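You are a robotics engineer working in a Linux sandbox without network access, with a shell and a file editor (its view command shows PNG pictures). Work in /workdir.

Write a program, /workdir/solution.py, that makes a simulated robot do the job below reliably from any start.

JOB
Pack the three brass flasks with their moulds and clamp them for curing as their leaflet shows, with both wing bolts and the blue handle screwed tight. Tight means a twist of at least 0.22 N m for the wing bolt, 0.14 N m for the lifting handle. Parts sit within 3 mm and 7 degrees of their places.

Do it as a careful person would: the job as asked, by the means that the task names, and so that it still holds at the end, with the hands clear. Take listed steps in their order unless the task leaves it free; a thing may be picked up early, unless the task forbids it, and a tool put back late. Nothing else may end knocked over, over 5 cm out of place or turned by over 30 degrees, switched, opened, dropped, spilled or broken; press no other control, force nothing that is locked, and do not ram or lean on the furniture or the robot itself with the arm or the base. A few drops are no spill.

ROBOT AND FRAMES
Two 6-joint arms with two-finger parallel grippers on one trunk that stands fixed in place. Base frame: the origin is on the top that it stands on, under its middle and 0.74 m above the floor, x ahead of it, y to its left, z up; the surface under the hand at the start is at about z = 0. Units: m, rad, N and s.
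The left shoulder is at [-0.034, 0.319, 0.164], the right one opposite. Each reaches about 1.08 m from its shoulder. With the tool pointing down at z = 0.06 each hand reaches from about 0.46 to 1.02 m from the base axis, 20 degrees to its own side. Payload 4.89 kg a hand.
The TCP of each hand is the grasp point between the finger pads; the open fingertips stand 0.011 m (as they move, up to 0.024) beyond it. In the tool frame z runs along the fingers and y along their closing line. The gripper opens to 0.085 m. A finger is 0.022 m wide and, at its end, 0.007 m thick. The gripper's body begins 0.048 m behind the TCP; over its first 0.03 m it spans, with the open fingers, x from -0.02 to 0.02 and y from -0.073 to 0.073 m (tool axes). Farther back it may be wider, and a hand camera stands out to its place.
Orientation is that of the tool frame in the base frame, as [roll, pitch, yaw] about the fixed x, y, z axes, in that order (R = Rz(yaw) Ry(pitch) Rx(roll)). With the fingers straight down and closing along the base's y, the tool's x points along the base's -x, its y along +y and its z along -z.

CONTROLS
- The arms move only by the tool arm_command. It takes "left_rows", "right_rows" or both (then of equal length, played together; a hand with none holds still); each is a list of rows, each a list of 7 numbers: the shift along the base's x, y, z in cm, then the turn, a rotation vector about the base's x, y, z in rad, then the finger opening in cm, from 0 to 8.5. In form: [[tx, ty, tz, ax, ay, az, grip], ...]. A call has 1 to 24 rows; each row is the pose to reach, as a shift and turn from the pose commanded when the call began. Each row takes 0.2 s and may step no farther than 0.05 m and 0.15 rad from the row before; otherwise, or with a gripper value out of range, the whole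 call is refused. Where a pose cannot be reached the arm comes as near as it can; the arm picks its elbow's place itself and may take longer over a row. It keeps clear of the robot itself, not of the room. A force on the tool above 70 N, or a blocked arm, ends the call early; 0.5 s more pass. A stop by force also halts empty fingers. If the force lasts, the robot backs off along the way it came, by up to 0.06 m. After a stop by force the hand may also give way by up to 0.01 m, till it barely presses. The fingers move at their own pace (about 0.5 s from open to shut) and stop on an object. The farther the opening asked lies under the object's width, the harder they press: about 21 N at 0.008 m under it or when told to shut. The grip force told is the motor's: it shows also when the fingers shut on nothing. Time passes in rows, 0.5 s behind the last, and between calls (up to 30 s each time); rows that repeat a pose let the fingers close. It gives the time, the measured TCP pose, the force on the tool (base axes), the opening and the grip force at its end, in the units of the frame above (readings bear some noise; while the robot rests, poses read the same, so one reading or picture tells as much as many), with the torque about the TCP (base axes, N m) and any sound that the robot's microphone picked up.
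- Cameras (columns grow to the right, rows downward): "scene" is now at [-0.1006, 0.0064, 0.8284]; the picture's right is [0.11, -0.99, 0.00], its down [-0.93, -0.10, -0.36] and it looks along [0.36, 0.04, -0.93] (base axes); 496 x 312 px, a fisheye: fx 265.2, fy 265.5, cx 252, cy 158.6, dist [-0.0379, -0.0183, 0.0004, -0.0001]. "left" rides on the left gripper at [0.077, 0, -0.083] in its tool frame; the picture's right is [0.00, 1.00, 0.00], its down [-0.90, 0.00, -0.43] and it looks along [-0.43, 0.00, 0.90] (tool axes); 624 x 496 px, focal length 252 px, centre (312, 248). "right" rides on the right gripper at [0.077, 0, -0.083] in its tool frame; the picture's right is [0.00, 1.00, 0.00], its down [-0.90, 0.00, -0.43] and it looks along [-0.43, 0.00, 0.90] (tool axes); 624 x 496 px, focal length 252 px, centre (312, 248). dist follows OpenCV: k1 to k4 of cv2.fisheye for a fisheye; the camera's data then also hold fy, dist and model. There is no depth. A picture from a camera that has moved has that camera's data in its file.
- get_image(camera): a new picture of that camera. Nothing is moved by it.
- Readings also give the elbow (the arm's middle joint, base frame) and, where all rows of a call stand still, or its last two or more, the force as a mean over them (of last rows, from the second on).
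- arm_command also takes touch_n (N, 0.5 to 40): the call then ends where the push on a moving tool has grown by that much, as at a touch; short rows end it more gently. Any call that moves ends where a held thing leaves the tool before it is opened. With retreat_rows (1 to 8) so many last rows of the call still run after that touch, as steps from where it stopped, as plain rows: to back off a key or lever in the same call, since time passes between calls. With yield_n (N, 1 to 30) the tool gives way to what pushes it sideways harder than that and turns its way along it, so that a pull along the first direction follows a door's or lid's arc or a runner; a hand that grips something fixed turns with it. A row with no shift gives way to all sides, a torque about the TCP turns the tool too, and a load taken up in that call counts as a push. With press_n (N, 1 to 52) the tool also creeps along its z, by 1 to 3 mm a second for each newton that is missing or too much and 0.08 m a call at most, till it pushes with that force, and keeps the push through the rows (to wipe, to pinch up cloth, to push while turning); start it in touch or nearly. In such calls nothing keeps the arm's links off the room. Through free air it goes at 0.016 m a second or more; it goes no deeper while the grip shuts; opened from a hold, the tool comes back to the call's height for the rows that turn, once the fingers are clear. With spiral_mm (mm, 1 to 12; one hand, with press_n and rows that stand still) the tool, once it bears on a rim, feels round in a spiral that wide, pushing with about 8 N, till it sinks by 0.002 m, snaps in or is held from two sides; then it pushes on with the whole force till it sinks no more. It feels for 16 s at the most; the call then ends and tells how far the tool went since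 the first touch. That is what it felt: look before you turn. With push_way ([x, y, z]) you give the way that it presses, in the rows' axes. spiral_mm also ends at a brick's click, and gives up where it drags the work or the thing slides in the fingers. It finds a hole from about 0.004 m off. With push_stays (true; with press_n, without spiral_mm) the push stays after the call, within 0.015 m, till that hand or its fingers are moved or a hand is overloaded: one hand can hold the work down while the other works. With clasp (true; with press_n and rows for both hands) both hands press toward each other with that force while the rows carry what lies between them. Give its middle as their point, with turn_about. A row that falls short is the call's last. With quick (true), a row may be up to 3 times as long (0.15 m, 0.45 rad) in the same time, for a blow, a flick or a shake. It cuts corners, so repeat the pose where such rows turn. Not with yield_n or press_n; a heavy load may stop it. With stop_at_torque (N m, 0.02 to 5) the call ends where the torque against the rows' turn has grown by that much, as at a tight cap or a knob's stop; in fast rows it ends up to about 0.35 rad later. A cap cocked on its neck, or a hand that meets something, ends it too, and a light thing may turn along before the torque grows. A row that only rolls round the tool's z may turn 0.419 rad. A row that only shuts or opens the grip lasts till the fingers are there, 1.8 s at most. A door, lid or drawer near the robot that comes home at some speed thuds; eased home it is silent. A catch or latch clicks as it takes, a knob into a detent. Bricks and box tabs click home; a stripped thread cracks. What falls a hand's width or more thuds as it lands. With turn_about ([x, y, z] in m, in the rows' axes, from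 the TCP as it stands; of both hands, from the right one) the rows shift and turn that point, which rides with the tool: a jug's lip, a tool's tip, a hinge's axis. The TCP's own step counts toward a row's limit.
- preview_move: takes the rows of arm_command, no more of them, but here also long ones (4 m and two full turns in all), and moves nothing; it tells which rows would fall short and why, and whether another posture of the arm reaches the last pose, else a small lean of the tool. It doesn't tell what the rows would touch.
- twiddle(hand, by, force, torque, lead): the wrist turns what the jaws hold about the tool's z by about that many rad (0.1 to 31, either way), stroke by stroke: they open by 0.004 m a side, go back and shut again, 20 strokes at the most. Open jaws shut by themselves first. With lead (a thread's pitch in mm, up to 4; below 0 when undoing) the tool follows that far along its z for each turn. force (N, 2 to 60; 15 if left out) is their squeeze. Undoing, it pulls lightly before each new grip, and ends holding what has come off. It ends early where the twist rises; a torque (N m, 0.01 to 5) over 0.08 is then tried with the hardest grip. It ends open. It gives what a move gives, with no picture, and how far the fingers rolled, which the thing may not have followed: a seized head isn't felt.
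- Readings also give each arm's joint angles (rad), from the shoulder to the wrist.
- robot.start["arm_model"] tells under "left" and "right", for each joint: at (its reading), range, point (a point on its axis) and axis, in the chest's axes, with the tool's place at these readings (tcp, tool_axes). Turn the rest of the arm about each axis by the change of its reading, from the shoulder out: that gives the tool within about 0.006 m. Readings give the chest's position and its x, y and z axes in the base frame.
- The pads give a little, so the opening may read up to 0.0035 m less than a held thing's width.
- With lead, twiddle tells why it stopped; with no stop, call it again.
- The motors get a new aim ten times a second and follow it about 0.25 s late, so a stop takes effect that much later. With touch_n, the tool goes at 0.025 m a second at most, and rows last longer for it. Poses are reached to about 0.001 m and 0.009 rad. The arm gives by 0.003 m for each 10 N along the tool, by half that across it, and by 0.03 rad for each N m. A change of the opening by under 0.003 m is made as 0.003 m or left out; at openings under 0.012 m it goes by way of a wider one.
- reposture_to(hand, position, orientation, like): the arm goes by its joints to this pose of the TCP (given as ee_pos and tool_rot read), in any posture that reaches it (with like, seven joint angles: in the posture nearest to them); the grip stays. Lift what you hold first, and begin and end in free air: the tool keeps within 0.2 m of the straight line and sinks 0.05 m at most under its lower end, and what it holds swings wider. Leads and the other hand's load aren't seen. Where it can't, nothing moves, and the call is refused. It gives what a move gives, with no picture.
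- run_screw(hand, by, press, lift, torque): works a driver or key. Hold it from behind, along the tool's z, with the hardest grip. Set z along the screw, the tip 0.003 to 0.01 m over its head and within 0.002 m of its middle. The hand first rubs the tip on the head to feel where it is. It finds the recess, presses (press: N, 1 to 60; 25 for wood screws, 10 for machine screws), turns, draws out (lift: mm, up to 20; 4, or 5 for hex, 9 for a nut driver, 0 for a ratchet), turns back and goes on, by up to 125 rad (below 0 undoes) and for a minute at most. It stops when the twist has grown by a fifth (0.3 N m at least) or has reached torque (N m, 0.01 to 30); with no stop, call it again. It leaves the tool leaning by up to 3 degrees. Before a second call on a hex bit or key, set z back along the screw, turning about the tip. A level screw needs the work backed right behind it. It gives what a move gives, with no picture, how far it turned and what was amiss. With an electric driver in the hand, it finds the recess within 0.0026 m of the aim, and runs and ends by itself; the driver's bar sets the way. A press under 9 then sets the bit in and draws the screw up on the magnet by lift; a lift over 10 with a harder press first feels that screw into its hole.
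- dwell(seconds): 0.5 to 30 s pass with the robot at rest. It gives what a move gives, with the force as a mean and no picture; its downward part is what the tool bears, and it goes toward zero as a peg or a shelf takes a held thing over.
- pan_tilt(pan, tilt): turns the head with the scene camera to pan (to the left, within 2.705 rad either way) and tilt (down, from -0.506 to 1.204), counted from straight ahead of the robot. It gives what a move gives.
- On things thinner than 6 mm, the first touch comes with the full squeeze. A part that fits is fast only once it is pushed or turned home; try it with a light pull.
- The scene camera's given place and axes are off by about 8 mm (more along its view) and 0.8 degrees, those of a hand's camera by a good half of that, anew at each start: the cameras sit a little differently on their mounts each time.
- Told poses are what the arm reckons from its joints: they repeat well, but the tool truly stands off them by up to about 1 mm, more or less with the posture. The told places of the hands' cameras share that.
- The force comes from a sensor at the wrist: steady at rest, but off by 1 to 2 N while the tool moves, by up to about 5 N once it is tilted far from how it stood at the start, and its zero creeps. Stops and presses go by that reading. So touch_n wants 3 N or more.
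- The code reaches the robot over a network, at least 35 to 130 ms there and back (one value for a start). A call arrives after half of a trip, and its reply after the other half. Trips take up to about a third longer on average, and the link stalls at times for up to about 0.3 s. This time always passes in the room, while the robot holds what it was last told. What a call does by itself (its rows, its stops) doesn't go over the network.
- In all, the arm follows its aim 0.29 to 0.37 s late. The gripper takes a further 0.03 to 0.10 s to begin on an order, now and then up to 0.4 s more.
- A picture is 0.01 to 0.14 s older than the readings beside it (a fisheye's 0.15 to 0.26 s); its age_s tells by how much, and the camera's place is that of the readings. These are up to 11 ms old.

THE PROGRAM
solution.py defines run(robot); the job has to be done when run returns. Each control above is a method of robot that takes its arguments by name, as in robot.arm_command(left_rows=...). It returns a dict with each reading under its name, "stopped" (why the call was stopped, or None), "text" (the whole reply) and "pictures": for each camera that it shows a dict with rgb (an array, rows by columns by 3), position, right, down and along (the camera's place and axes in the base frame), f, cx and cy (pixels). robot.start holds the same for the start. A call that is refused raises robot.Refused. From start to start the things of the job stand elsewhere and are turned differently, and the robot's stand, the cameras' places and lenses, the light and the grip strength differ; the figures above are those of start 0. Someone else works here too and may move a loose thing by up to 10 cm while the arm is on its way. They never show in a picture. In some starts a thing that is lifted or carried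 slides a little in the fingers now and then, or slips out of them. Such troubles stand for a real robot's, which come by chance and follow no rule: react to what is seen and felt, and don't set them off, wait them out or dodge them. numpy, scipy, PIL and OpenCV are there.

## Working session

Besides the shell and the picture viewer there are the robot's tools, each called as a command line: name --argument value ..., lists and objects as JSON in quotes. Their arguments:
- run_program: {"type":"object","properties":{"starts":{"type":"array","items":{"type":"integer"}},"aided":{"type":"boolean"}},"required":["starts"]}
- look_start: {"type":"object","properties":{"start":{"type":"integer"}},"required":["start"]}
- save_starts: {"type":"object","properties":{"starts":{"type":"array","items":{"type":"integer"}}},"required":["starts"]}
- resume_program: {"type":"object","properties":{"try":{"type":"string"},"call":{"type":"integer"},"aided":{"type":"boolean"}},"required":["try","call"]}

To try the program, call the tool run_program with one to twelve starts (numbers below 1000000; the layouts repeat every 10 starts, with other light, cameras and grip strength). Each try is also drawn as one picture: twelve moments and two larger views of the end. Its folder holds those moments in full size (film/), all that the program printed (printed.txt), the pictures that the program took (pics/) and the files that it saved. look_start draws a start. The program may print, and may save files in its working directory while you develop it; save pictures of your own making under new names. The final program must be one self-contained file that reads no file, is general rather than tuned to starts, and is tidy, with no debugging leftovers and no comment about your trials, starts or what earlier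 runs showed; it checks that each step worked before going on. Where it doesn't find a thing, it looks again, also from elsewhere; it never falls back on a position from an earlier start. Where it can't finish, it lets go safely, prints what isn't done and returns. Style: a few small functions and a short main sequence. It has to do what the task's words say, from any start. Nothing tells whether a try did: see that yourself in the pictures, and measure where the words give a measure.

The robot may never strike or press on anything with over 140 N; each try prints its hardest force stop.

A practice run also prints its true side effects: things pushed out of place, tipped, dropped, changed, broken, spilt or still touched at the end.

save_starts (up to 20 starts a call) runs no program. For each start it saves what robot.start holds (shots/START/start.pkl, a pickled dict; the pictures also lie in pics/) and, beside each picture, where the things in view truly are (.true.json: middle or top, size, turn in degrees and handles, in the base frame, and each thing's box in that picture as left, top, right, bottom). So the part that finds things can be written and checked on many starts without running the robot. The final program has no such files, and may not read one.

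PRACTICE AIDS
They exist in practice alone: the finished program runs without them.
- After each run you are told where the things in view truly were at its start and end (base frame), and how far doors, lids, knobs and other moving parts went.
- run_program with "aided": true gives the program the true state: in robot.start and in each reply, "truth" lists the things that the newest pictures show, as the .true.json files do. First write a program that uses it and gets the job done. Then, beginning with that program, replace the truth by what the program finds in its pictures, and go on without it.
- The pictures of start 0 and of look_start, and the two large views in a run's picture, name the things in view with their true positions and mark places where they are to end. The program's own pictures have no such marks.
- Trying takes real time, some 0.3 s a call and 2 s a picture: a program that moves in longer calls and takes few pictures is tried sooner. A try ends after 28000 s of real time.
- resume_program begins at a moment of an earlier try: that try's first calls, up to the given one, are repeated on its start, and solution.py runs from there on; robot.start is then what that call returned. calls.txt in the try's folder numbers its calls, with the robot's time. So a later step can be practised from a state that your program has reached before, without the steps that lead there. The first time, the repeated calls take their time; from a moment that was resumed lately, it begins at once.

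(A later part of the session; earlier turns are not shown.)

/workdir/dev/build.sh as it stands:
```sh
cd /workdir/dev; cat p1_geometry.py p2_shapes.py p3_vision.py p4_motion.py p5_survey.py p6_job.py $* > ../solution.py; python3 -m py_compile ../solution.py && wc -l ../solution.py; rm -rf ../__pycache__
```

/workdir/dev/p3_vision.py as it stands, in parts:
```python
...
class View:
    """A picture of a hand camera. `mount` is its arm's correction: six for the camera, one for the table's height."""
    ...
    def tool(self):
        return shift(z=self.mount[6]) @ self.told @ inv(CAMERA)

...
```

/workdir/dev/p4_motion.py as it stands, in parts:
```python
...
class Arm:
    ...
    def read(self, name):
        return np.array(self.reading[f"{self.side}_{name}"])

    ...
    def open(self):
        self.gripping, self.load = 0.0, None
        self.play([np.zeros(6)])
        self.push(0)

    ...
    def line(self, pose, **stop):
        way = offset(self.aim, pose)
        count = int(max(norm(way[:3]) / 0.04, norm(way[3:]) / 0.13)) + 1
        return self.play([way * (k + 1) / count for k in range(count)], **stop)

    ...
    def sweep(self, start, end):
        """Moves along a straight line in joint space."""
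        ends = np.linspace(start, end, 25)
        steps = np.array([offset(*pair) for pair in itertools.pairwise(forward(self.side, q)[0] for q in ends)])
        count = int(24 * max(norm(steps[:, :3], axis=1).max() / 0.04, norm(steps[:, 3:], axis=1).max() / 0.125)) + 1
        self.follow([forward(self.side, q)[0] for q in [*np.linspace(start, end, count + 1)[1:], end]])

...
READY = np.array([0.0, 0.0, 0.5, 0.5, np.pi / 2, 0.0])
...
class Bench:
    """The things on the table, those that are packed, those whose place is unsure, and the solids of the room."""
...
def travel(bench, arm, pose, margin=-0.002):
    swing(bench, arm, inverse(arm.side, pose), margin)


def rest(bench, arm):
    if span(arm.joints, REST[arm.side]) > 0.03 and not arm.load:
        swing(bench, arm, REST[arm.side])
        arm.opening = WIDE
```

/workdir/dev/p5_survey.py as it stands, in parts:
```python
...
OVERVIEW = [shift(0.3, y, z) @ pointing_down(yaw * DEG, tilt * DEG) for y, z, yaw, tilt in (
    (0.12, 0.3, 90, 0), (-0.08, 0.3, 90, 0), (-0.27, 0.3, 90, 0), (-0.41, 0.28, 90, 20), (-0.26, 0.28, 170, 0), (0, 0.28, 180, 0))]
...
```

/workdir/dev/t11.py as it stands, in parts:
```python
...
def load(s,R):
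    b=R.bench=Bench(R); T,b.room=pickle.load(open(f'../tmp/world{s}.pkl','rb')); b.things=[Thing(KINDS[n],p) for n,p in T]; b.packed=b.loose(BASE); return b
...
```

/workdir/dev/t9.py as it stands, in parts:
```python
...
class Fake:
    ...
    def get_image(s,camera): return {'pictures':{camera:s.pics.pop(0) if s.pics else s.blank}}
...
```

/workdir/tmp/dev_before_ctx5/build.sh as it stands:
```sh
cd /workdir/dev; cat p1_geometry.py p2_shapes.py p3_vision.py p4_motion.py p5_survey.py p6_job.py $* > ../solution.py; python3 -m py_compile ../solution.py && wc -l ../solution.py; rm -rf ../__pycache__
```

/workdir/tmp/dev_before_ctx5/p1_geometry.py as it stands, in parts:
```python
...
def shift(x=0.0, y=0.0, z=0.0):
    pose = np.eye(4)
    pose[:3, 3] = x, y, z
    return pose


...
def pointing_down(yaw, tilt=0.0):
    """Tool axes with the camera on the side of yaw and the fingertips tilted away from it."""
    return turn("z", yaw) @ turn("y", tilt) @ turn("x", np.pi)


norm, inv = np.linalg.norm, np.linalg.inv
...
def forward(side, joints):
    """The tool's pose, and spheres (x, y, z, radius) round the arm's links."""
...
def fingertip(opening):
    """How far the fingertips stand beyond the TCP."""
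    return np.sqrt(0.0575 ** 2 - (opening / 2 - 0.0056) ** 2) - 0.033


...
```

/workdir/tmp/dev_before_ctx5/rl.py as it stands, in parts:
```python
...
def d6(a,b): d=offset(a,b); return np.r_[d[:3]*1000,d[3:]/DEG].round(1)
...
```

View /workdir/tmp/v.png

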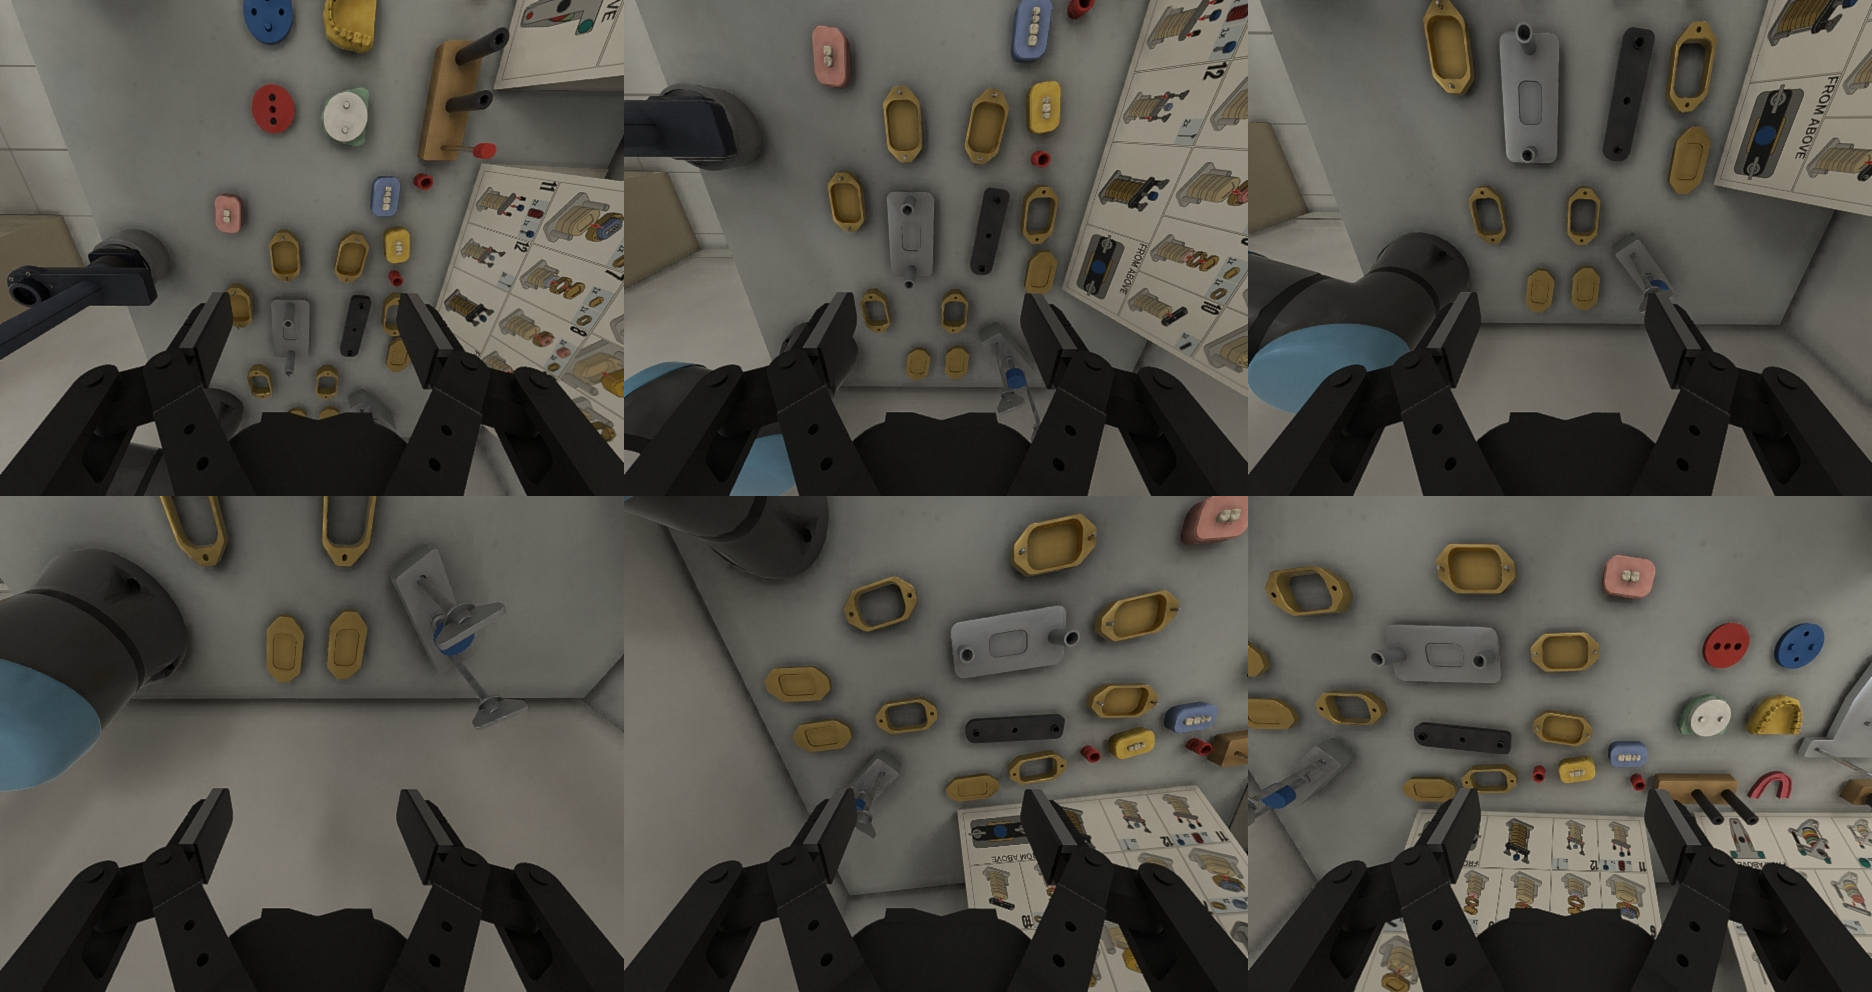

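```bash
cd /workdir/dev; cat > t84.py <<'EOF'
from rl import *
for s in (2,42,44):
    st=pickle.load(open(f'../shots/{s}/start.pkl','rb'))
    for k in ('left_ee_pos','left_tool_rot','left_joint angles','right_ee_pos','right_joint angles','chest position'): print(s,k,st[k])
    for side in ('left','right'):
        q=np.delete(st[side+'_joint angles'],2); v=View(st['pictures'][side],np.zeros(7),0.085)
        print('   fk-ee',((forward(side,q)[0][:3,3]-st[side+'_ee_pos'])*1000).round(1),'fk-cam',((forward(side,q)[0][:3,3]-v.tool[:3,3])*1000).round(1))
EOF
python3 t84.py; cat p1_geometry.py | sed -n 60,157p
```

```text
2 left_ee_pos [0.3855, -0.0499, 0.328]
2 left_tool_rot [-3.14, -0.001, -3.14]
2 left_joint angles [0.728, 0.15, 0.0, 1.457, 1.609, 1.569, 0.73]
2 right_ee_pos [0.308, -0.3617, 0.3302]
2 right_joint angles [-0.323, -0.682, 0.0, 2.053, 1.37, 1.571, -0.323]
2 chest position [-0.0, -0.0, 0.164]
   fk-ee [-0.1 -0.2  0.2] fk-cam [-0.4 -0.8  1. ]
   fk-ee [-0.6  0.1 -0.6] fk-cam [ 0.3 -0.1 -0.7]
42 left_ee_pos [0.3872, -0.0278, 0.3518]
42 left_tool_rot [-3.14, 0.0, -3.141]
42 left_joint angles [0.695, 0.108, 0.0, 1.443, 1.553, 1.569, 0.696]
42 right_ee_pos [0.3222, -0.3488, 0.3166]
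42 right_joint angles [-0.251, -0.635, 0.0, 2.072, 1.436, 1.571, -0.25]
42 chest position [0.0, 0.0, 0.1641]
   fk-ee [ 0.1 -0.1  0.7] fk-cam [-0.9 -0.2  5.2]
   fk-ee [-0.2 -0.1 -0.3] fk-cam [-0.5  0.5 -0.6]
44 left_ee_pos [0.4685, -0.0759, 0.3779]
44 left_tool_rot [3.141, 0.0, -3.141]
44 left_joint angles [0.672, 0.337, 0.0, 1.094, 1.429, 1.571, 0.672]
44 right_ee_pos [0.282, -0.382, 0.3606]
44 right_joint angles [-0.468, -0.75, 0.0, 1.99, 1.239, 1.571, -0.468]
44 chest position [0.0001, -0.0001, 0.1641]
   fk-ee [-0.3 -0.  -0.4] fk-cam [-1.5 -0.1  0.9]
   fk-ee [-0.2 -0.  -0.4] fk-cam [ 0.5 -0.4 -0.9]
    return np.r_[end[:3, 3] - start[:3, 3], Rotation.from_matrix(end[:3, :3] @ start[:3, :3].T).as_rotvec()]


def apply(pose, points):
    return points @ pose[:3, :3].T + pose[:3, 3]


def carried(pose, spheres):
    return np.c_[apply(pose, spheres[:, :3]), spheres[:, 3]]


def grown(spheres, margin):
    return spheres + [0, 0, 0, margin]


def heading(pose):
    return np.arctan2(pose[1, 0], pose[0, 0])


def unit(vectors):
    return vectors / np.maximum(norm(vectors, axis=-1, keepdims=True), 1e-12)


def pointing_down(yaw, tilt=0.0):
    """Tool axes with the camera on the side of yaw and the fingertips tilted away from it."""
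    return turn("z", yaw) @ turn("y", tilt) @ turn("x", np.pi)


norm, inv = np.linalg.norm, np.linalg.inv


# ---------------------------------------------------------------- the arms

SHOULDER = np.array([0.06, -0.42, 0.164])
UPPER_ARM, FOREARM, SIDE_OFFSET, WRIST, TOOL = 0.425, 0.392, 0.134, 0.1, 0.242
TOOL_AT_ZERO = np.array([[-1.0, 0, 0, 0], [0, 0, 1, TOOL], [0, 1, 0, 0], [0, 0, 0, 1]])
MIRROR = {"right": np.eye(4), "left": np.diag([1.0, -1, 1, 1])}
JOINT_LOW = np.array([-2.0, -1.5, 0.25, -1.0, 0.5, -2.98])
JOINT_HIGH = np.array([2.0, 1.85, 2.8, 4.6, 2.64, 2.98])


def forward(side, joints):
    """The tool's pose, and spheres (x, y, z, radius) round the arm's links."""
    shoulder = MIRROR[side] @ shift(*SHOULDER) @ turn("z", joints[0]) @ turn("y", joints[1])
    elbow = shoulder @ shift(z=UPPER_ARM) @ turn("y", joints[2])
    wrist = elbow @ shift(z=FOREARM) @ turn("y", -joints[3])
    tool = wrist @ shift(WRIST, SIDE_OFFSET) @ turn("x", -joints[4]) @ turn("y", joints[5]) @ TOOL_AT_ZERO
    return tool @ MIRROR[side], np.vstack([carried(*link) for link in zip((shoulder, elbow, wrist), LINKS)])


def inverse(side, pose):
    """The joint angles for a pose of the tool, elbow up; None where it is out of reach."""
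    centre = shift(*-SHOULDER) @ MIRROR[side] @ pose @ MIRROR[side] @ inv(TOOL_AT_ZERO)
    radius = norm(centre[:2, 3])
    if radius < SIDE_OFFSET + 0.02:
        return None
    pan = np.arctan2(centre[1, 3], centre[0, 3]) - np.arcsin(SIDE_OFFSET / radius)
    local = turn("z", -pan) @ centre
    pitch = np.arctan2(-local[0, 1], -local[2, 1])
    out, up = local[0, 3] - WRIST * np.cos(pitch), local[2, 3] + WRIST * np.sin(pitch)
    cosine = (out ** 2 + up ** 2 - UPPER_ARM ** 2 - FOREARM ** 2) / (2 * UPPER_ARM * FOREARM)
    bend = np.arccos(np.clip(cosine, -1, 1))
    lift = np.arctan2(out, up) - np.arctan2(FOREARM * np.sin(bend), UPPER_ARM + FOREARM * cosine)
    joints = np.array([pan, lift, bend, lift + bend - pitch, np.arccos(np.clip(local[1, 1], -1, 1)),
                       np.arctan2(-local[1, 0], local[1, 2])])
    return joints if (joints > JOINT_LOW).all() and (joints < JOINT_HIGH).all() else None


def beads(start, end, count):
    """Spheres in a row, from and to (x, y, z, radius) in mm."""
    return np.linspace(start, end, count) * MM


LINKS = [np.vstack([beads((0, 40, 0, 62), (0, 150, 0, 62), 4), beads((0, 138, 50, 50), (0, 138, 400, 50), 8)]),
         np.vstack([beads((0, 10, 0, 60), (0, 150, 0, 60), 4), beads((0, 7, 50, 42), (0, 7, 390, 42), 9)]),
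         np.vstack([beads((0, -15, 0, 42), (0, 130, 0, 42), 5), beads((-20, 134, 0, 42), (110, 134, 0, 42), 5)])]


def fingertip(opening):
    """How far the fingertips stand beyond the TCP."""
    return np.sqrt(0.0575 ** 2 - (opening / 2 - 0.0056) ** 2) - 0.033


@functools.lru_cache
def hand_spheres(opening):
    """Spheres round the fingers, their links, the gripper's body and the camera, in the tool frame."""
    gap, tip = opening / 2 / MM, fingertip(opening) / MM
    knuckle, elbow = (gap + 25, tip - 51), (55 + min(gap, 25) * 0.3, -60 - gap * 0.55)
    rows = [beads((0, 0, -118, 40), (0, 0, -260, 42), 7), beads((0, -22, -72, 21), (0, 22, -72, 21), 3),
            beads((81, -5, -97, 22), (81, 5, -97, 22), 2), beads((45, 0, -118, 9), (62, 0, -110, 9), 2),
            beads((-42, 0, -92, 19), (-42, 0, -110, 19), 2)]
    for s in (-1, 1):
        rows += [beads((x, s * (gap + 3.5), tip - 3, 3.5), (x, s * (gap + 3.5), tip - 36, 3.5), 6) for x in (-8, 0, 8)]
        for x in (-1, 1):
            rows += [beads((7 * x, s * (gap + 9), tip - 12, 4.5), (9 * x, s * (gap + 10), tip - 44, 6), 5),
                     beads((11 * x, s * knuckle[0], knuckle[1], 8), (11 * x, s * elbow[0], elbow[1], 8), 5),
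                     beads((12 * x, s * (gap + 7), tip - 50, 8), (12 * x, s * 13, -78, 8), 4)]
    return np.vstack(rows)
```

save_starts --starts '[100,101,102,103,104,105,106,107,108,109,110,111,112,113,114,115,116,117,118,119]'

```text
shots/100: start.pkl, pics/000_scene.true.json, pics/000_right.true.json, pics/000_left.true.json
shots/101: start.pkl, pics/000_scene.true.json, pics/000_right.true.json, pics/000_left.true.json
shots/102: start.pkl, pics/000_scene.true.json, pics/000_right.true.json, pics/000_left.true.json
shots/103: start.pkl, pics/000_scene.true.json, pics/000_right.true.json, pics/000_left.true.json
shots/104: start.pkl, pics/000_scene.true.json, pics/000_right.true.json, pics/000_left.true.json
shots/105: start.pkl, pics/000_scene.true.json, pics/000_right.true.json, pics/000_left.true.json
shots/106: start.pkl, pics/000_scene.true.json, pics/000_right.true.json, pics/000_left.true.json
shots/107: start.pkl, pics/000_scene.true.json, pics/000_right.true.json, pics/000_left.true.json
shots/108: start.pkl, pics/000_scene.true.json, pics/000_right.true.json, pics/000_left.true.json
shots/109: start.pkl, pics/000_scene.true.json, pics/000_right.true.json, pics/000_left.true.json
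shots/110: start.pkl, pics/000_scene.true.json, pics/000_right.true.json, pics/000_left.true.json
shots/111: start.pkl, pics/000_scene.true.json, pics/000_right.true.json, pics/000_left.true.json
shots/112: start.pkl, pics/000_scene.true.json, pics/000_right.true.json, pics/000_left.true.json
shots/113: start.pkl, pics/000_scene.true.json, pics/000_right.true.json, pics/000_left.true.json
shots/114: start.pkl, pics/000_scene.true.json, pics/000_right.true.json, pics/000_left.true.json
shots/115: start.pkl, pics/000_scene.true.json, pics/000_right.true.json, pics/000_left.true.json
shots/116: start.pkl, pics/000_scene.true.json, pics/000_right.true.json, pics/000_left.true.json
shots/117: start.pkl, pics/000_scene.true.json, pics/000_right.true.json, pics/000_left.true.json
shots/118: start.pkl, pics/000_scene.true.json, pics/000_right.true.json, pics/000_left.true.json
shots/119: start.pkl, pics/000_scene.true.json, pics/000_right.true.json, pics/000_left.true.json
```

```bash
cd /workdir/dev; cat > t83.py <<'EOF'
from rl import *
import glob
for s in sorted(glob.glob('../shots/*/start.pkl'),key=lambda f:int(f.split('/')[2])):
    st=pickle.load(open(s,'rb')); out=[]
    for side in ('left','right'):
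        v=View(st['pictures'][side],np.zeros(7),0.085)
        pose=shift(*st[side+'_ee_pos']); pose[:3,:3]=Rotation.from_euler('xyz',st[side+'_tool_rot']).as_matrix()
        q=np.delete(st[side+'_joint angles'],2)
        out+=[d6(np.eye(4),inv(pose)@v.tool), round(st['pictures'][side]['f']),((forward(side,q)[0][:3,3]-st[side+'_ee_pos'])*1000).round(1)]
    print(s[9:12],*out)
st=pickle.load(open('../shots/42/start.pkl','rb')); print(st.keys()); print(st['text'][:3000] if 'text' in st else '')
EOF
python3 t83.py; grep -n "^CAMERA\|^MOUNT" -A2 p*.py; cat ../shots/42/pics/000_left.json ../shots/2/pics/000_left.json
```

```text
0/s [ 0.7 -0.3  1.3 -0.   0.   0.1] 252 [ 0.3  0.2 -0.8] [-0.5 -0.1 -0.3 -0.1  0.   0. ] 252 [-0.  -0.2  0.4]
1/s [ 0.6  0.3  0.9  0.1 -0.1  0. ] 252 [-0.   0.3  0.3] [-0.4 -1.1 -0.7  0.1 -0.1 -0. ] 252 [-0.5 -0.1 -0.5]
2/s [-0.4  0.5  0.7 -0.  -0.1 -0.1] 252 [-0.1 -0.2  0.2] [ 0.9  0.3 -0.1 -0.1 -0.  -0.2] 252 [-0.6  0.1 -0.6]
3/s [-0.4  0.2  1.   0.   0.  -0.1] 252 [ 0.1 -0.1  0.8] [ 0.6  0.2 -0.  -0.   0.1 -0. ] 252 [ 0.3  0.1 -0.2]
4/s [ 0.7 -0.1  0.9  0.  -0.1 -0. ] 252 [-0.7 -0.1 -0.4] [-0.2 -0.3 -0.4 -0.  -0.1 -0. ] 252 [ 0.  -0.2 -0.7]
5/s [-0.4 -0.9  0.9 -0.  -0.   0. ] 252 [-0.2 -0.  -0.3] [ 0.1  0.5 -0.4 -0.  -0.   0. ] 252 [-0.1 -0.   0.1]
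6/s [ 0.4 -0.6  1.1 -0.  -0.   0. ] 252 [-0.  -0.4 -0.4] [-0.6  0.5 -0.4  0.1 -0.  -0.1] 252 [ 0.1 -0.  -0.1]
7/s [-0.9  0.5  1.  -0.  -0.  -0. ] 252 [ 0.   0.3 -1.2] [ 1.   0.2 -0.6  0.  -0.   0. ] 252 [-0.2 -0.2  0. ]
8/s [ 0.   0.6  0.8 -0.1 -0.1 -0.1] 252 [0.7 0.3 0.4] [ 0.3 -0.6 -0.4  0.   0.  -0. ] 252 [-0.3 -0.3 -0.1]
9/s [ 0.5 -0.2  0.8 -0.  -0.1 -0.2] 252 [0.1 0.4 0. ] [-0.7  0.4 -0.3 -0.1 -0.1 -0.2] 252 [ 0.3 -0.   0.5]
42/ [-0.9  0.   4.6 -0.1  0.   0.1] 252 [ 0.1 -0.1  0.7] [-0.4 -0.6 -0.4 -0.1  0.   0.2] 252 [-0.2 -0.1 -0.3]
44/ [-1.2  0.1  1.3  0.1 -0.   0. ] 252 [-0.3 -0.  -0.4] [ 0.7  0.4 -0.4  0.  -0.  -0. ] 252 [-0.2 -0.  -0.4]
100 [-0.5  0.3  0.9 -0.1 -0.1  0.1] 252 [0.6 0.1 0.4] [ 0.5  0.2 -0.8  0.  -0.1  0. ] 252 [ 0.2  0.  -0.1]
101 [-0.5 -0.6  0.8  0.  -0.1 -0. ] 252 [0.6 0.7 0.5] [-0.4  0.9 -0.7 -0.1 -0.1 -0.1] 252 [ 0.3 -0.2  0.5]
102 [-0.4  0.2  0.6  0.1  0.  -0. ] 252 [0.1 0.1 0.3] [ 0.9 -0.2 -0.1  0.1 -0.  -0. ] 252 [ 0.1  0.1 -0.6]
103 [ 0.2 -0.7  1.2  0.1  0.   0. ] 252 [0.6 0.4 0.7] [-0.7  0.1 -0.6  0.1 -0.   0. ] 252 [ 0.4 -0.5 -0.3]
104 [ 0.7 -0.4  1.2 -0.1 -0.   0.1] 252 [ 0.1 -0.5  0.2] [-0.8  0.1 -0.2 -0.   0.   0. ] 252 [ 0.  -0.2 -0. ]
105 [-0.9  0.4  1.3 -0.  -0.   0. ] 252 [-0.1  0.3 -0. ] [ 1.3  0.3 -0.3  0.  -0.   0. ] 252 [-0.7 -0.1 -0.4]
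106 [-0.7  0.3  0.6  0.  -0.1  0.1] 252 [0.4 0.1 0. ] [ 0.8  0.3 -0.5 -0.  -0.2  0.1] 252 [-0.4  0.3 -0.4]
107 [-1.  -0.   0.8  0.1 -0.1  0.1] 252 [ 0.8  0.2 -0.6] [ 0.5 -0.1 -0.5  0.  -0.1  0.1] 252 [-0.2 -0.  -0.4]
108 [-0.3 -0.7  0.8 -0.1 -0.  -0.1] 252 [0.5 0.4 0.6] [-0.4  0.5 -0.3  0.  -0.1  0. ] 252 [-0.2 -0.1 -0.4]
109 [ 0.2  0.5  0.9  0.1  0.1 -0. ] 252 [ 0.3 -0.1  0.9] [ 0.3 -0.4 -0.4  0.   0.1 -0.1] 252 [-0.2 -0.1 -0.2]
110 [-0.3  0.5  0.4  0.1 -0.   0. ] 252 [0.3 0.3 0.1] [ 0.5 -0.1 -0.1  0.1 -0.   0.1] 252 [-0.1  0.1 -0.3]
111 [ 0.6  0.4  0.9 -0.  -0.1 -0. ] 252 [0.5 0.4 0.6] [-0.  -0.6 -0.6 -0.   0.  -0. ] 252 [-0.2 -0.2  0.3]
112 [ 0.8  0.2  1.3 -0.1 -0.  -0.1] 252 [-0.3  0.1 -0.4] [-0.8 -0.2 -0.5 -0.1 -0.1 -0.1] 252 [-0.2 -0.4  0.5]
113 [ 0.5 -0.5  0.8 -0.1  0.   0. ] 252 [-0.2  0.  -0.4] [-0.8  0.9 -0.5 -0.2 -0.1 -0. ] 252 [-0.   0.3  0.4]
114 [ 0.6 -0.1  0.8  0.1 -0.   0. ] 252 [ 0.  -0.1 -0.3] [-0.6 -0.2 -0.3  0.1  0.  -0.1] 252 [-0.1 -0.1 -0.5]
115 [-0.2  0.8  1.2 -0.  -0.1 -0.1] 252 [ 0.1 -0.4 -0.3] [ 0.8 -0.5 -0.7 -0.1  0.   0. ] 252 [0.1 0.3 0.5]
116 [-0.   0.6  0.7  0.  -0.1  0. ] 252 [ 0.2  0.2 -0. ] [ 0.4 -0.3 -0.6  0.  -0.1 -0. ] 252 [-0.1  0.   0.2]
117 [ 0.2 -0.3  0.7  0.  -0.   0. ] 252 [-0.1  0.1 -0.5] [-0.4  0.5 -0.2  0.   0.1 -0.1] 252 [ 0.  -0.1  0.3]
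118 [-0.  -0.9  0.9 -0.  -0.1 -0. ] 252 [-0.3 -0.3  0.6] [-0.7  0.7 -0.4 -0.  -0.1 -0.1] 252 [ 0.3 -0.1 -0.1]
119 [ 0.3 -0.1  0.9 -0.  -0.1  0. ] 252 [ 0.4 -0.1 -0.3] [-0.7  0.  -0.5  0.  -0.2 -0. ] 252 [-0.2  0.7 -0.2]
dict_keys(['stopped', 'text', 'clock', 'left_ee_pos', 'left_tool_rot', 'left_force', 'left_ft_torque', 'left_grip_width', 'left_grasp_force', 'left_joint angles', 'left_elbow', 'right_ee_pos', 'right_tool_rot', 'right_force', 'right_ft_torque', 'right_grip_width', 'right_grasp_force', 'right_joint angles', 'right_elbow', 'chest position', 'chest axes', 'head pan, tilt', 'pictures', 'arm_model'])
clock: 0.0
left_ee_pos: [0.3872, -0.0278, 0.3518]
left_tool_rot: [-3.14, 0.0, -3.141]
left_force: [0.0, 0.0, 0.0]
left_ft_torque: [0.0, 0.0, 0.0]
left_grip_width: 0.0851
left_grasp_force: 0.0
left_joint angles: [0.695, 0.108, 0.0, 1.443, 1.553, 1.569, 0.696]
left_elbow: [0.091, 0.3851, 0.5869]
right_ee_pos: [0.3222, -0.3488, 0.3166]
right_tool_rot: [3.142, 0.0, 3.142]
right_force: [0.0, 0.0, 0.0]
right_ft_torque: [0.0, 0.0, 0.0]
right_grip_width: 0.0851
right_grasp_force: 0.2
right_joint angles: [-0.251, -0.635, 0.0, 2.072, 1.436, 1.571, -0.25]
right_elbow: [-0.1831, -0.351, 0.5059]
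chest position: [0.0, 0.0, 0.1641]
chest axes: [[1.0, 0.0, 0.0], [0.0, 1.0, 0.0], [0.0, 0.0, 1.0]]
head pan, tilt: [0.182, 1.134]
p3_vision.py:5:CAMERA = shift(0.0768, 0, -0.0831) @ turn("y", -0.4443) @ turn("z", np.pi / 2)
p3_vision.py-6-
p3_vision.py-7-# How far a pose is trusted before a fit: shifts and turns along the thing's own axes.
--
p3_vision.py:15:MOUNT = np.array([0.008, 0.008, 0.008, 0.015, 0.015, 0.015, 0.001])
p3_vision.py-16-
p3_vision.py-17-
{"position": [0.3114, -0.0276, 0.4304], "right": [0.0015, 1.0, -0.0006], "down": [0.9032, -0.0012, 0.4292], "along": [0.4292, -0.0012, -0.9032], "f": 252.3, "cx": 312.0, "cy": 248.0, "age_s": 0.016}{"position": [0.309, -0.0495, 0.4103], "right": [-0.0033, 1.0, -0.0014], "down": [0.9026, 0.0037, 0.4304], "along": [0.4304, 0.0001, -0.9026], "f": 252.3, "cx": 312.0, "cy": 248.0, "age_s": 0.114}
```

```bash
cd /workdir/dev; cat > probe2.py <<'EOF'


def run(robot):
    bench = Bench(robot)
    arm = bench.left
    travel(bench, arm, OVERVIEW[0])
    bench.right.sweep(bench.right.joints, READY)
    rest(bench, bench.right)
    arm.opening = 0.0
    goal = shift(0.16, -0.11, 0.12) @ pointing_down(np.pi / 2)
    travel(bench, arm, goal)
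    arm.line(shift(z=-0.08) @ goal)
    for k in range(2):
        arm.line(shift(z=-0.105) @ goal, touch_n=4)
        p = robot.get_image(camera="left")["pictures"]["left"]
        v = View(p, arm.mount, 0.0)
        print("ee", arm.read("ee_pos"), "cam", v.tool[:3, 3].round(4), "F", arm.read("force"), "tip", fingertip(0))
        arm.line(shift(z=-0.085) @ goal)
EOF
bash build.sh probe2.py
```

```text
1770 ../solution.py
```

run_program --starts '[42,2]' --aided true

```text
start 42: the program ran to its end; ended at 21 s after 12 calls; force stops 0; side effects: none; picture: runs/044_start42/film.png
truly, at the start (base frame, m): flask clamp base middle [0.254, -0.151, 0.031], turned -108.0 degrees; lower flask half middle [0.24, 0.003, 0.015], turned -110.0 degrees; bridge mould middle [0.344, 0.12, 0.013], turned -96.0 degrees; upper flask half middle [0.251, -0.294, 0.009], turned -88.0 degrees; flask lid middle [0.141, -0.298, 0.006], turned -113.0 degrees; lower flask half middle [0.343, 0.007, 0.015], turned -92.0 degrees; bridge mould middle [0.408, 0.122, 0.013], turned -74.0 degrees; upper flask half middle [0.331, -0.321, 0.009], turned -102.0 degrees; flask lid middle [0.227, -0.454, 0.006], turned -119.0 degrees; lower flask half middle [0.408, -0.005, 0.015], turned -89.0 degrees; bridge mould middle [0.147, 0.037, 0.013], turned -100.0 degrees; upper flask half middle [0.477, -0.086, 0.009], turned -91.0 degrees; flask lid middle [0.472, -0.234, 0.006], turned -92.0 degrees; pressure plate middle [0.41, -0.198, 0.01], turned -89.0 degrees; clamp spring middle [0.413, -0.088, 0.013], turned -83.0 degrees; clamp spring middle [0.483, 0.072, 0.013], turned -71.0 degrees
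truly, at the end (base frame, m): flask clamp base middle [0.254, -0.151, 0.031], turned -108.0 degrees; lower flask half middle [0.24, 0.003, 0.015], turned -110.0 degrees; bridge mould middle [0.344, 0.12, 0.013], turned -96.0 degrees; upper flask half middle [0.251, -0.294, 0.009], turned -88.0 degrees; flask lid middle [0.141, -0.298, 0.006], turned -113.0 degrees; lower flask half middle [0.343, 0.007, 0.015], turned -92.0 degrees; upper flask half middle [0.331, -0.321, 0.009], turned -102.0 degrees; flask lid middle [0.227, -0.454, 0.006], turned -119.0 degrees; lower flask half middle [0.408, -0.005, 0.015], turned -89.0 degrees; bridge mould middle [0.147, 0.037, 0.013], turned -100.0 degrees; upper flask half middle [0.477, -0.086, 0.009], turned -91.0 degrees; flask lid middle [0.472, -0.234, 0.006], turned -92.0 degrees; pressure plate middle [0.41, -0.198, 0.01], turned -89.0 degrees; clamp spring middle [0.413, -0.088, 0.013], turned -83.0 degrees; clamp spring middle [0.483, 0.072, 0.013], turned -71.0 degrees; wing bolt middle [0.469, -0.351, 0.081], turned -11.0 degrees
ee [ 0.1604 -0.1099  0.0238] cam [ 0.1594 -0.1112  0.0193] F [-0.3  0.1  0.6] tip 0.024226654628765436
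ee [ 0.1602 -0.11    0.0238] cam [ 0.1594 -0.1112  0.0193] F [0.4 0.3 0.9] tip 0.024226654628765436

start 2: the program ran to its end; ended at 20 s after 12 calls; force stops 0; side effects: none; picture: runs/044_start2/film.png
truly, at the start (base frame, m): flask clamp base middle [0.254, -0.151, 0.031], turned -108.0 degrees; lower flask half middle [0.24, 0.003, 0.015], turned -110.0 degrees; bridge mould middle [0.344, 0.12, 0.013], turned -96.0 degrees; upper flask half middle [0.251, -0.294, 0.009], turned -88.0 degrees; flask lid middle [0.141, -0.298, 0.006], turned -113.0 degrees; lower flask half middle [0.343, 0.007, 0.015], turned -92.0 degrees; bridge mould middle [0.408, 0.122, 0.013], turned -74.0 degrees; upper flask half middle [0.331, -0.321, 0.009], turned -102.0 degrees; flask lid middle [0.227, -0.454, 0.006], turned -119.0 degrees; lower flask half middle [0.408, -0.005, 0.015], turned -89.0 degrees; bridge mould middle [0.147, 0.037, 0.013], turned -100.0 degrees; upper flask half middle [0.477, -0.086, 0.009], turned -91.0 degrees; flask lid middle [0.472, -0.234, 0.006], turned -92.0 degrees; pressure plate middle [0.41, -0.198, 0.01], turned -89.0 degrees; clamp spring middle [0.413, -0.088, 0.013], turned -83.0 degrees; clamp spring middle [0.483, 0.072, 0.013], turned -71.0 degrees
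truly, at the end (base frame, m): flask clamp base middle [0.254, -0.151, 0.031], turned -108.0 degrees; lower flask half middle [0.24, 0.003, 0.015], turned -110.0 degrees; bridge mould middle [0.344, 0.12, 0.013], turned -96.0 degrees; upper flask half middle [0.251, -0.294, 0.009], turned -88.0 degrees; flask lid middle [0.141, -0.298, 0.006], turned -113.0 degrees; lower flask half middle [0.343, 0.007, 0.015], turned -92.0 degrees; upper flask half middle [0.331, -0.321, 0.009], turned -102.0 degrees; flask lid middle [0.227, -0.454, 0.006], turned -119.0 degrees; lower flask half middle [0.408, -0.005, 0.015], turned -89.0 degrees; bridge mould middle [0.147, 0.037, 0.013], turned -100.0 degrees; upper flask half middle [0.477, -0.086, 0.009], turned -91.0 degrees; flask lid middle [0.472, -0.234, 0.006], turned -92.0 degrees; pressure plate middle [0.41, -0.198, 0.01], turned -89.0 degrees; clamp spring middle [0.413, -0.088, 0.013], turned -83.0 degrees; clamp spring middle [0.483, 0.072, 0.013], turned -71.0 degrees; wing bolt middle [0.469, -0.351, 0.081], turned -11.0 degrees
ee [ 0.1602 -0.1105  0.0245] cam [ 0.1607 -0.1097  0.0237] F [ 0.1 -0.5  1.7] tip 0.024226654628765436
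ee [ 0.1601 -0.1105  0.0244] cam [ 0.1606 -0.1101  0.0237] F [-0.6 -0.4  1. ] tip 0.024226654628765436
```

```bash
cd /workdir/runs; for s in 45 48 49; do echo "#### $s"; grep -n "FAILED\|examine\|find_again\|lay_down\|recover \[\|   !\|take.*\(mould\|spring\)\|play failed" 041_start$s/log.txt | cut -c1-230; done
```

```text
#### 45
15:  61  130.0 take yellow mould left cost 0.0 tilt 1 aside 0 w 0.0383 g 24.0
51: 119  219.6 take blue mould left cost 0.9 tilt 1 aside 0 w 0.0383 g 24.0
87: 175  307.8 take pink mould left cost 6.4 tilt 40 aside 0 w 0.0383 g 23.6
96: 190  329.9    ! left stopped in row 5 (left hand): the held thing left the tool; the commanded pose is now the measured one [] [0.1, 0.7, -0.5]
97: 190  329.9    play failed: the left hand does not hold its part miss [ 0.1 -0.3 -0.3 -0.1 -0.1  0.1] F [ 0.1  0.7 -0.5] at [465.1 -72.9  79.1] q [0.67, 0.49, 1.68, 2.17, 1.57, -0.83] 
98: 190  329.9 take  upper half  FAILED the left hand does not hold its part
99: 190  329.9 insert  upper half  FAILED the left hand does not hold its part
102: 222  404.1 examine upper half 4 views 0.78 at [466.2 -74.4   8.6] tilt 0 
103: 222  404.1 find_again upper half from [465.2 -72.8  -0. ] to [466.1 -74.3  -0. ] tilt 0 fallen False 
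104: 222  404.1 recover [('handl', [449.0, -360.0, 27.0], 0)]
133: 271  485.1    ! left stopped in row 5 (left hand): the held thing left the tool; the commanded pose is now the measured one [] [-0.2, -0.1, -0.3]
134: 271  485.1    play failed: the left hand does not hold its part miss [-0.6  0.1 -0.2 -0.  -0.1 -0.1] F [-0.2 -0.1 -0.3] at [470.3  27.9  88. ] q [0.52, 0.33, 1.88, 2.22, 1.57, -1.11] 
135: 271  485.1 take  spring  FAILED the left hand does not hold its part
136: 271  485.1 insert  spring  FAILED the left hand does not hold its part
139: 303  552.0 examine spring 4 views 0.90 at [469.3  27.4  14. ] tilt 0 
140: 303  552.0 find_again spring from [470.9  27.7  -0. ] to [469.2  27.4   0. ] tilt 0 fallen False 
141: 303  552.0 recover [('handl', [449.0, -360.0, 27.0], 0)]
144: 307  560.7 take  spring  FAILED the fingers met something beside the spring
145: 307  560.7 insert  spring  FAILED the fingers met something beside the spring
148: 340  634.8 examine spring 4 views 0.89 at [466.5 127.5  14. ] tilt 0 
149: 340  634.8 find_again spring from [466.3 127.9   0. ] to [466.5 127.4   0. ] tilt 0 fallen False 
150: 340  634.8 recover [('handl', [449.0, -360.0, 27.0], 0)]
153: 346  645.4 take spring left cost 0.1 tilt 1 aside 0 w 0.0197 g 23.6
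154: 347  647.4    ! left stopped in row 5 (left hand): the held thing left the tool; the commanded pose is now the measured one [] [-0.2, -0.1, -0.3]
155: 347  647.4    play failed: the left hand does not hold its part miss [140.8 123.  -90.4  -0.   -0.2  -1.8] F [-0.2 -0.1 -0.3] at [408.6 -98.  153.1] q [0.76, 0.37, 1.63, 2.01, 1.57, -2.35] 
156: 347  647.4 insert  spring  FAILED the left hand does not hold its part
159: 381  716.9 examine spring 4 views 0.82 at [ 403.9 -146.1    9.8] tilt 86 
160: 381  716.9 find_again spring from [469.9  28.    0. ] to [ 393.  -154.8    8.9] tilt 86 fallen True 
161: 381  716.9 recover [('handl', [449.0, -360.0, 27.0], 0), ('sprin', [393.0, -155.0, 9.0], 86)]
164: 387  730.4 take spring left cost 3.3 tilt 30 aside 0 w 0.0197 g 22.4
167: 394  757.8    ! left  ['the left tool went since the first touch: [0.001, -0.0024, -0.0047]'] [1.3, 4.1, 2.5]
170: 397  760.7 refit    0.4 FAILED the spring is not where it should be
171: 397  760.7 insert  spring  FAILED the spring is not where it should be
174: 429  827.5 examine spring 4 views 0.92 at [ 270.2 -221.9  168.3] tilt 0 
175: 429  827.5 find_again spring from [ 268.4 -219.7  155.2] to [ 270.3 -221.9  154.4] tilt 0 fallen True 
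176: 429  827.5 recover [('handl', [449.0, -360.0, 27.0], 0), ('sprin', [270.0, -222.0, 154.0], 0)]
179: 435  841.5 take spring left cost 0.2 tilt 1 aside 0 w 0.0197 g 23.7
#### 48
15:  64  138.7 take yellow mould left cost 0.1 tilt 1 aside 0 w 0.0385 g 31.9
51: 118  229.2 take blue mould left cost 0.9 tilt 1 aside 0 w 0.0385 g 32.5
87: 174  316.2 take pink mould left cost 0.2 tilt 1 aside 0 w 0.0385 g 32.3
88: 176  319.7    ! left stopped in row 4 (left hand): the held thing left the tool; the commanded pose is now the measured one ['heard: thud'] [-0.3, 0.6, -0.6]
89: 176  319.7    play failed: the left hand does not hold its part miss [-12.8 102.6   1.7   0.   -0.   11.7] F [-0.3  0.6 -0.6] at [298.7 -55.1 196.6] q [0.85, 0.12, 1.84, 1.96, 1.57, -0.53] 
90: 176  319.7 insert  pink mould  FAILED the left hand does not hold its part
93: 208  390.5 examine pink mould 4 views 0.85 at [344.7  20.1  11.1] tilt 0 
94: 208  390.5 find_again pink mould from [219.2  86.1   0. ] to [344.7  20.1   0.7] tilt 0 fallen True 
95: 208  390.5 recover [('handl', [487.0, -366.0, 27.0], 0)]
98: 215  407.1 take pink mould left cost 0.6 tilt 6 aside 0 w 0.0585 g 31.8
99: 219  414.8 lay_down left at [391.6 -17.6  -2. ] tilt 0
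100: 219  414.8 insert  pink mould  FAILED the fallen pink mould had to be laid down anew
103: 250  484.9 examine pink mould 4 views 0.86 at [391.6 -17.7  10.9] tilt 0 
104: 250  484.9 find_again pink mould from [391.6 -17.6  -2. ] to [391.6 -17.7   0.6] tilt 0 fallen True 
105: 250  484.9 recover [('handl', [487.0, -366.0, 27.0], 0)]
108: 256  500.7 take pink mould left cost 0.6 tilt 6 aside 0 w 0.0585 g 32.4
109: 260  508.6 lay_down left at [251.5  22.4  -2. ] tilt 0
110: 260  508.6 insert  pink mould  FAILED the fallen pink mould had to be laid down anew
113: 291  578.3 examine pink mould 4 views 0.87 at [252.2  22.6  11.1] tilt 0 
114: 291  578.3 find_again pink mould from [251.5  22.4  -2. ] to [252.2  22.6   0.7] tilt 0 fallen True 
115: 291  578.3 recover [('handl', [487.0, -366.0, 27.0], 0)]
117: 293  586.8 refit    0.4 FAILED the pink mould is not where it should be
118: 293  586.8 take  pink mould  FAILED the pink mould is not where it should be
119: 293  586.8 insert  pink mould  FAILED the pink mould is not where it should be
122: 325  657.7 examine pink mould 4 views 0.88 at [168.7  76.8  11.2] tilt 0 
123: 325  657.7 find_again pink mould from [252.2  22.6   0.7] to [168.7  76.8   0.8] tilt 0 fallen True 
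124: 325  657.7 recover [('handl', [487.0, -366.0, 27.0], 0)]
127: 331  672.1 take pink mould left cost 0.6 tilt 6 aside 0 w 0.0585 g 32.1
128: 335  680.6 lay_down left at [391.5 -17.5  -2. ] tilt 0
129: 335  680.6 insert  pink mould  FAILED the fallen pink mould had to be laid down anew
132: 366  750.1 examine pink mould 4 views 0.86 at [392.3 -17.1  11. ] tilt 0 
133: 366  750.1 find_again pink mould from [391.5 -17.5  -2. ] to [392.3 -17.1   0.6] tilt 0 fallen True 
134: 366  750.1 recover [('handl', [487.0, -366.0, 27.0], 0)]
137: 372  765.7 take pink mould left cost 0.6 tilt 6 aside 0 w 0.0585 g 31.9
138: 376  772.9 lay_down left at [391.4 -17.6  -2. ] tilt 0
139: 376  772.9 insert  pink mould  FAILED the fallen pink mould had to be laid down anew
142: 408  842.6 examine pink mould 4 views 0.86 at [391.2 -17.5  11. ] tilt 0 
143: 408  842.6 find_again pink mould from [391.4 -17.6  -2. ] to [391.2 -17.5   0.7] tilt 0 fallen True 
144: 408  842.6 recover [('handl', [487.0, -366.0, 27.0], 0)]
147: 414  858.3 take pink mould left cost 0.6 tilt 6 aside 0 w 0.0585 g 31.9
148: 418  865.5 lay_down left at [391.6 -17.7  -2. ] tilt 0
149: 418  865.5 insert  pink mould  FAILED the fallen pink mould had to be laid down anew
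152: 451  936.3 examine pink mould 4 views 0.86 at [391.5 -17.8  10.9] tilt 0 
153: 451  936.3 find_again pink mould from [391.6 -17.7  -2. ] to [391.6 -17.9   0. ] tilt 0 fallen False 
154: 451  936.3 recover [('handl', [487.0, -366.0, 27.0], 0)]
157: 457  950.0 take pink mould left cost 0.2 tilt 1 aside 0 w 0.0385 g 31.7
192: 514 1036.7 take spring left cost 0.2 tilt 1 aside 0 w 0.0204 g 32.7
201: 528 1057.0 take spring left cost 0.0 tilt 1 aside 0 w 0.0204 g 25.9
204: 534 1069.1    ! left stopped in row 2 (left hand): it sank and bears again, or is held from two sides; the commanded pose is now the measured one ['the left tool went since the first touch: [0.0003, -0.0013, -0.0058]'] [-1.2,
#### 49
15:  63  138.0 take yellow mould left cost 0.3 tilt 1 aside 0 w 0.0384 g 35.6
51: 119  233.4    play failed: the left hand does not hold its part miss [-0.   0.1  0.3  0.3  0.3 -0. ] F [ 0.2 -0.8  0.3] at [420.3 116.8  36.2] q [0.41, 0.24, 2.2, 2.43, 1.57, 1.78] 
52: 119  233.4 take  blue mould  FAILED the left hand does not hold its part
53: 119  233.4 insert  blue mould  FAILED the left hand does not hold its part
56: 153  312.7 examine blue mould 4 views 0.84 at [350.4 103.   10.7] tilt 0 
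57: 153  312.7 find_again blue mould from [420.3 116.7   0. ] to [350.3 103.    0. ] tilt 0 fallen False 
58: 153  312.7 recover [('handl', [406.0, -419.0, 27.0], 0)]
61: 160  332.4 take blue mould left cost 0.5 tilt 1 aside 0 w 0.0384 g 34.8
97: 216  424.3    ! left stopped in row 5 (left hand): the held thing left the tool; the commanded pose is now the measured one [] [-0.4, -1.0, -0.3]
98: 216  424.3    play failed: the left hand does not hold its part miss [-0.2 -0.2 -3.5 -0.2 -0.2 -0.1] F [-0.4 -1.  -0.3] at [184.  110.8  87.6] q [0.78, -0.23, 2.49, 2.26, 1.57, -0.22] 
99: 216  424.3 take  pink mould  FAILED the left hand does not hold its part
100: 216  424.3 insert  pink mould  FAILED the left hand does not hold its part
103: 251  508.1 examine pink mould 4 views 0.89 at [183.4 112.7  10.7] tilt 0 
104: 251  508.1 find_again pink mould from [184.2 110.9  -0. ] to [183.3 112.7   0. ] tilt 0 fallen False 
105: 251  508.1 recover [('handl', [406.0, -419.0, 27.0], 0)]
108: 258  529.4 take pink mould left cost 0.5 tilt 1 aside 0 w 0.0384 g 35.1
109: 260  533.0    ! left stopped in row 5 (left hand): the held thing left the tool; the commanded pose is now the measured one ['heard: thud'] [-0.8, -0.2, -0.3]
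110: 260  533.0    play failed: the left hand does not hold its part miss [-0.3 89.7  7.7  0.1  0.1 17.1] F [-0.8 -0.2 -0.3] at [262.6 -64.2 202.6] q [0.92, 0.1, 1.84, 1.94, 1.57, 2.62] 
111: 260  533.0 insert  pink mould  FAILED the left hand does not hold its part
114: 290  603.0 examine pink mould 4 views 0.73 at [235.   -8.7  16.8] tilt 163 
115: 290  603.0 find_again pink mould from [183.2 112.9   0. ] to [232.1  -9.5  26.7] tilt 163 fallen True 
116: 290  603.0 recover [('handl', [406.0, -419.0, 27.0], 0), ('pink ', [232.0, -10.0, 27.0], 163)]
119: 297  625.4 take pink mould left cost 10.7 tilt 60 aside 0 w 0.0584 g 28.2
120: 303  639.9 lay_down left at [161.3 -61.9  14.8] tilt 55
121: 303  639.9 insert  pink mould  FAILED the fallen pink mould had to be laid down anew
124: 337  719.7 examine pink mould 4 views 0.88 at [161.2 -63.1  10.6] tilt 0 
125: 337  719.7 find_again pink mould from [161.3 -61.9  14.8] to [161.2 -63.1   0. ] tilt 0 fallen False 
126: 337  719.7 recover [('handl', [406.0, -419.0, 27.0], 0)]
129: 343  732.8 take pink mould left cost 0.5 tilt 1 aside 0 w 0.0384 g 35.6
164: 398  822.4 take spring left cost 0.1 tilt 1 aside 0 w 0.0196 g 35.8
173: 411  842.5 take spring left cost 0.1 tilt 1 aside 0 w 0.0209 g 29.8
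176: 417  853.3    ! left stopped in row 2 (left hand): it sank and bears again, or is held from two sides; the commanded pose is now the measured one ['the left tool went since the first touch: [-0.0004, 0.0, -0.0059]'] [-0.6, 0.
```

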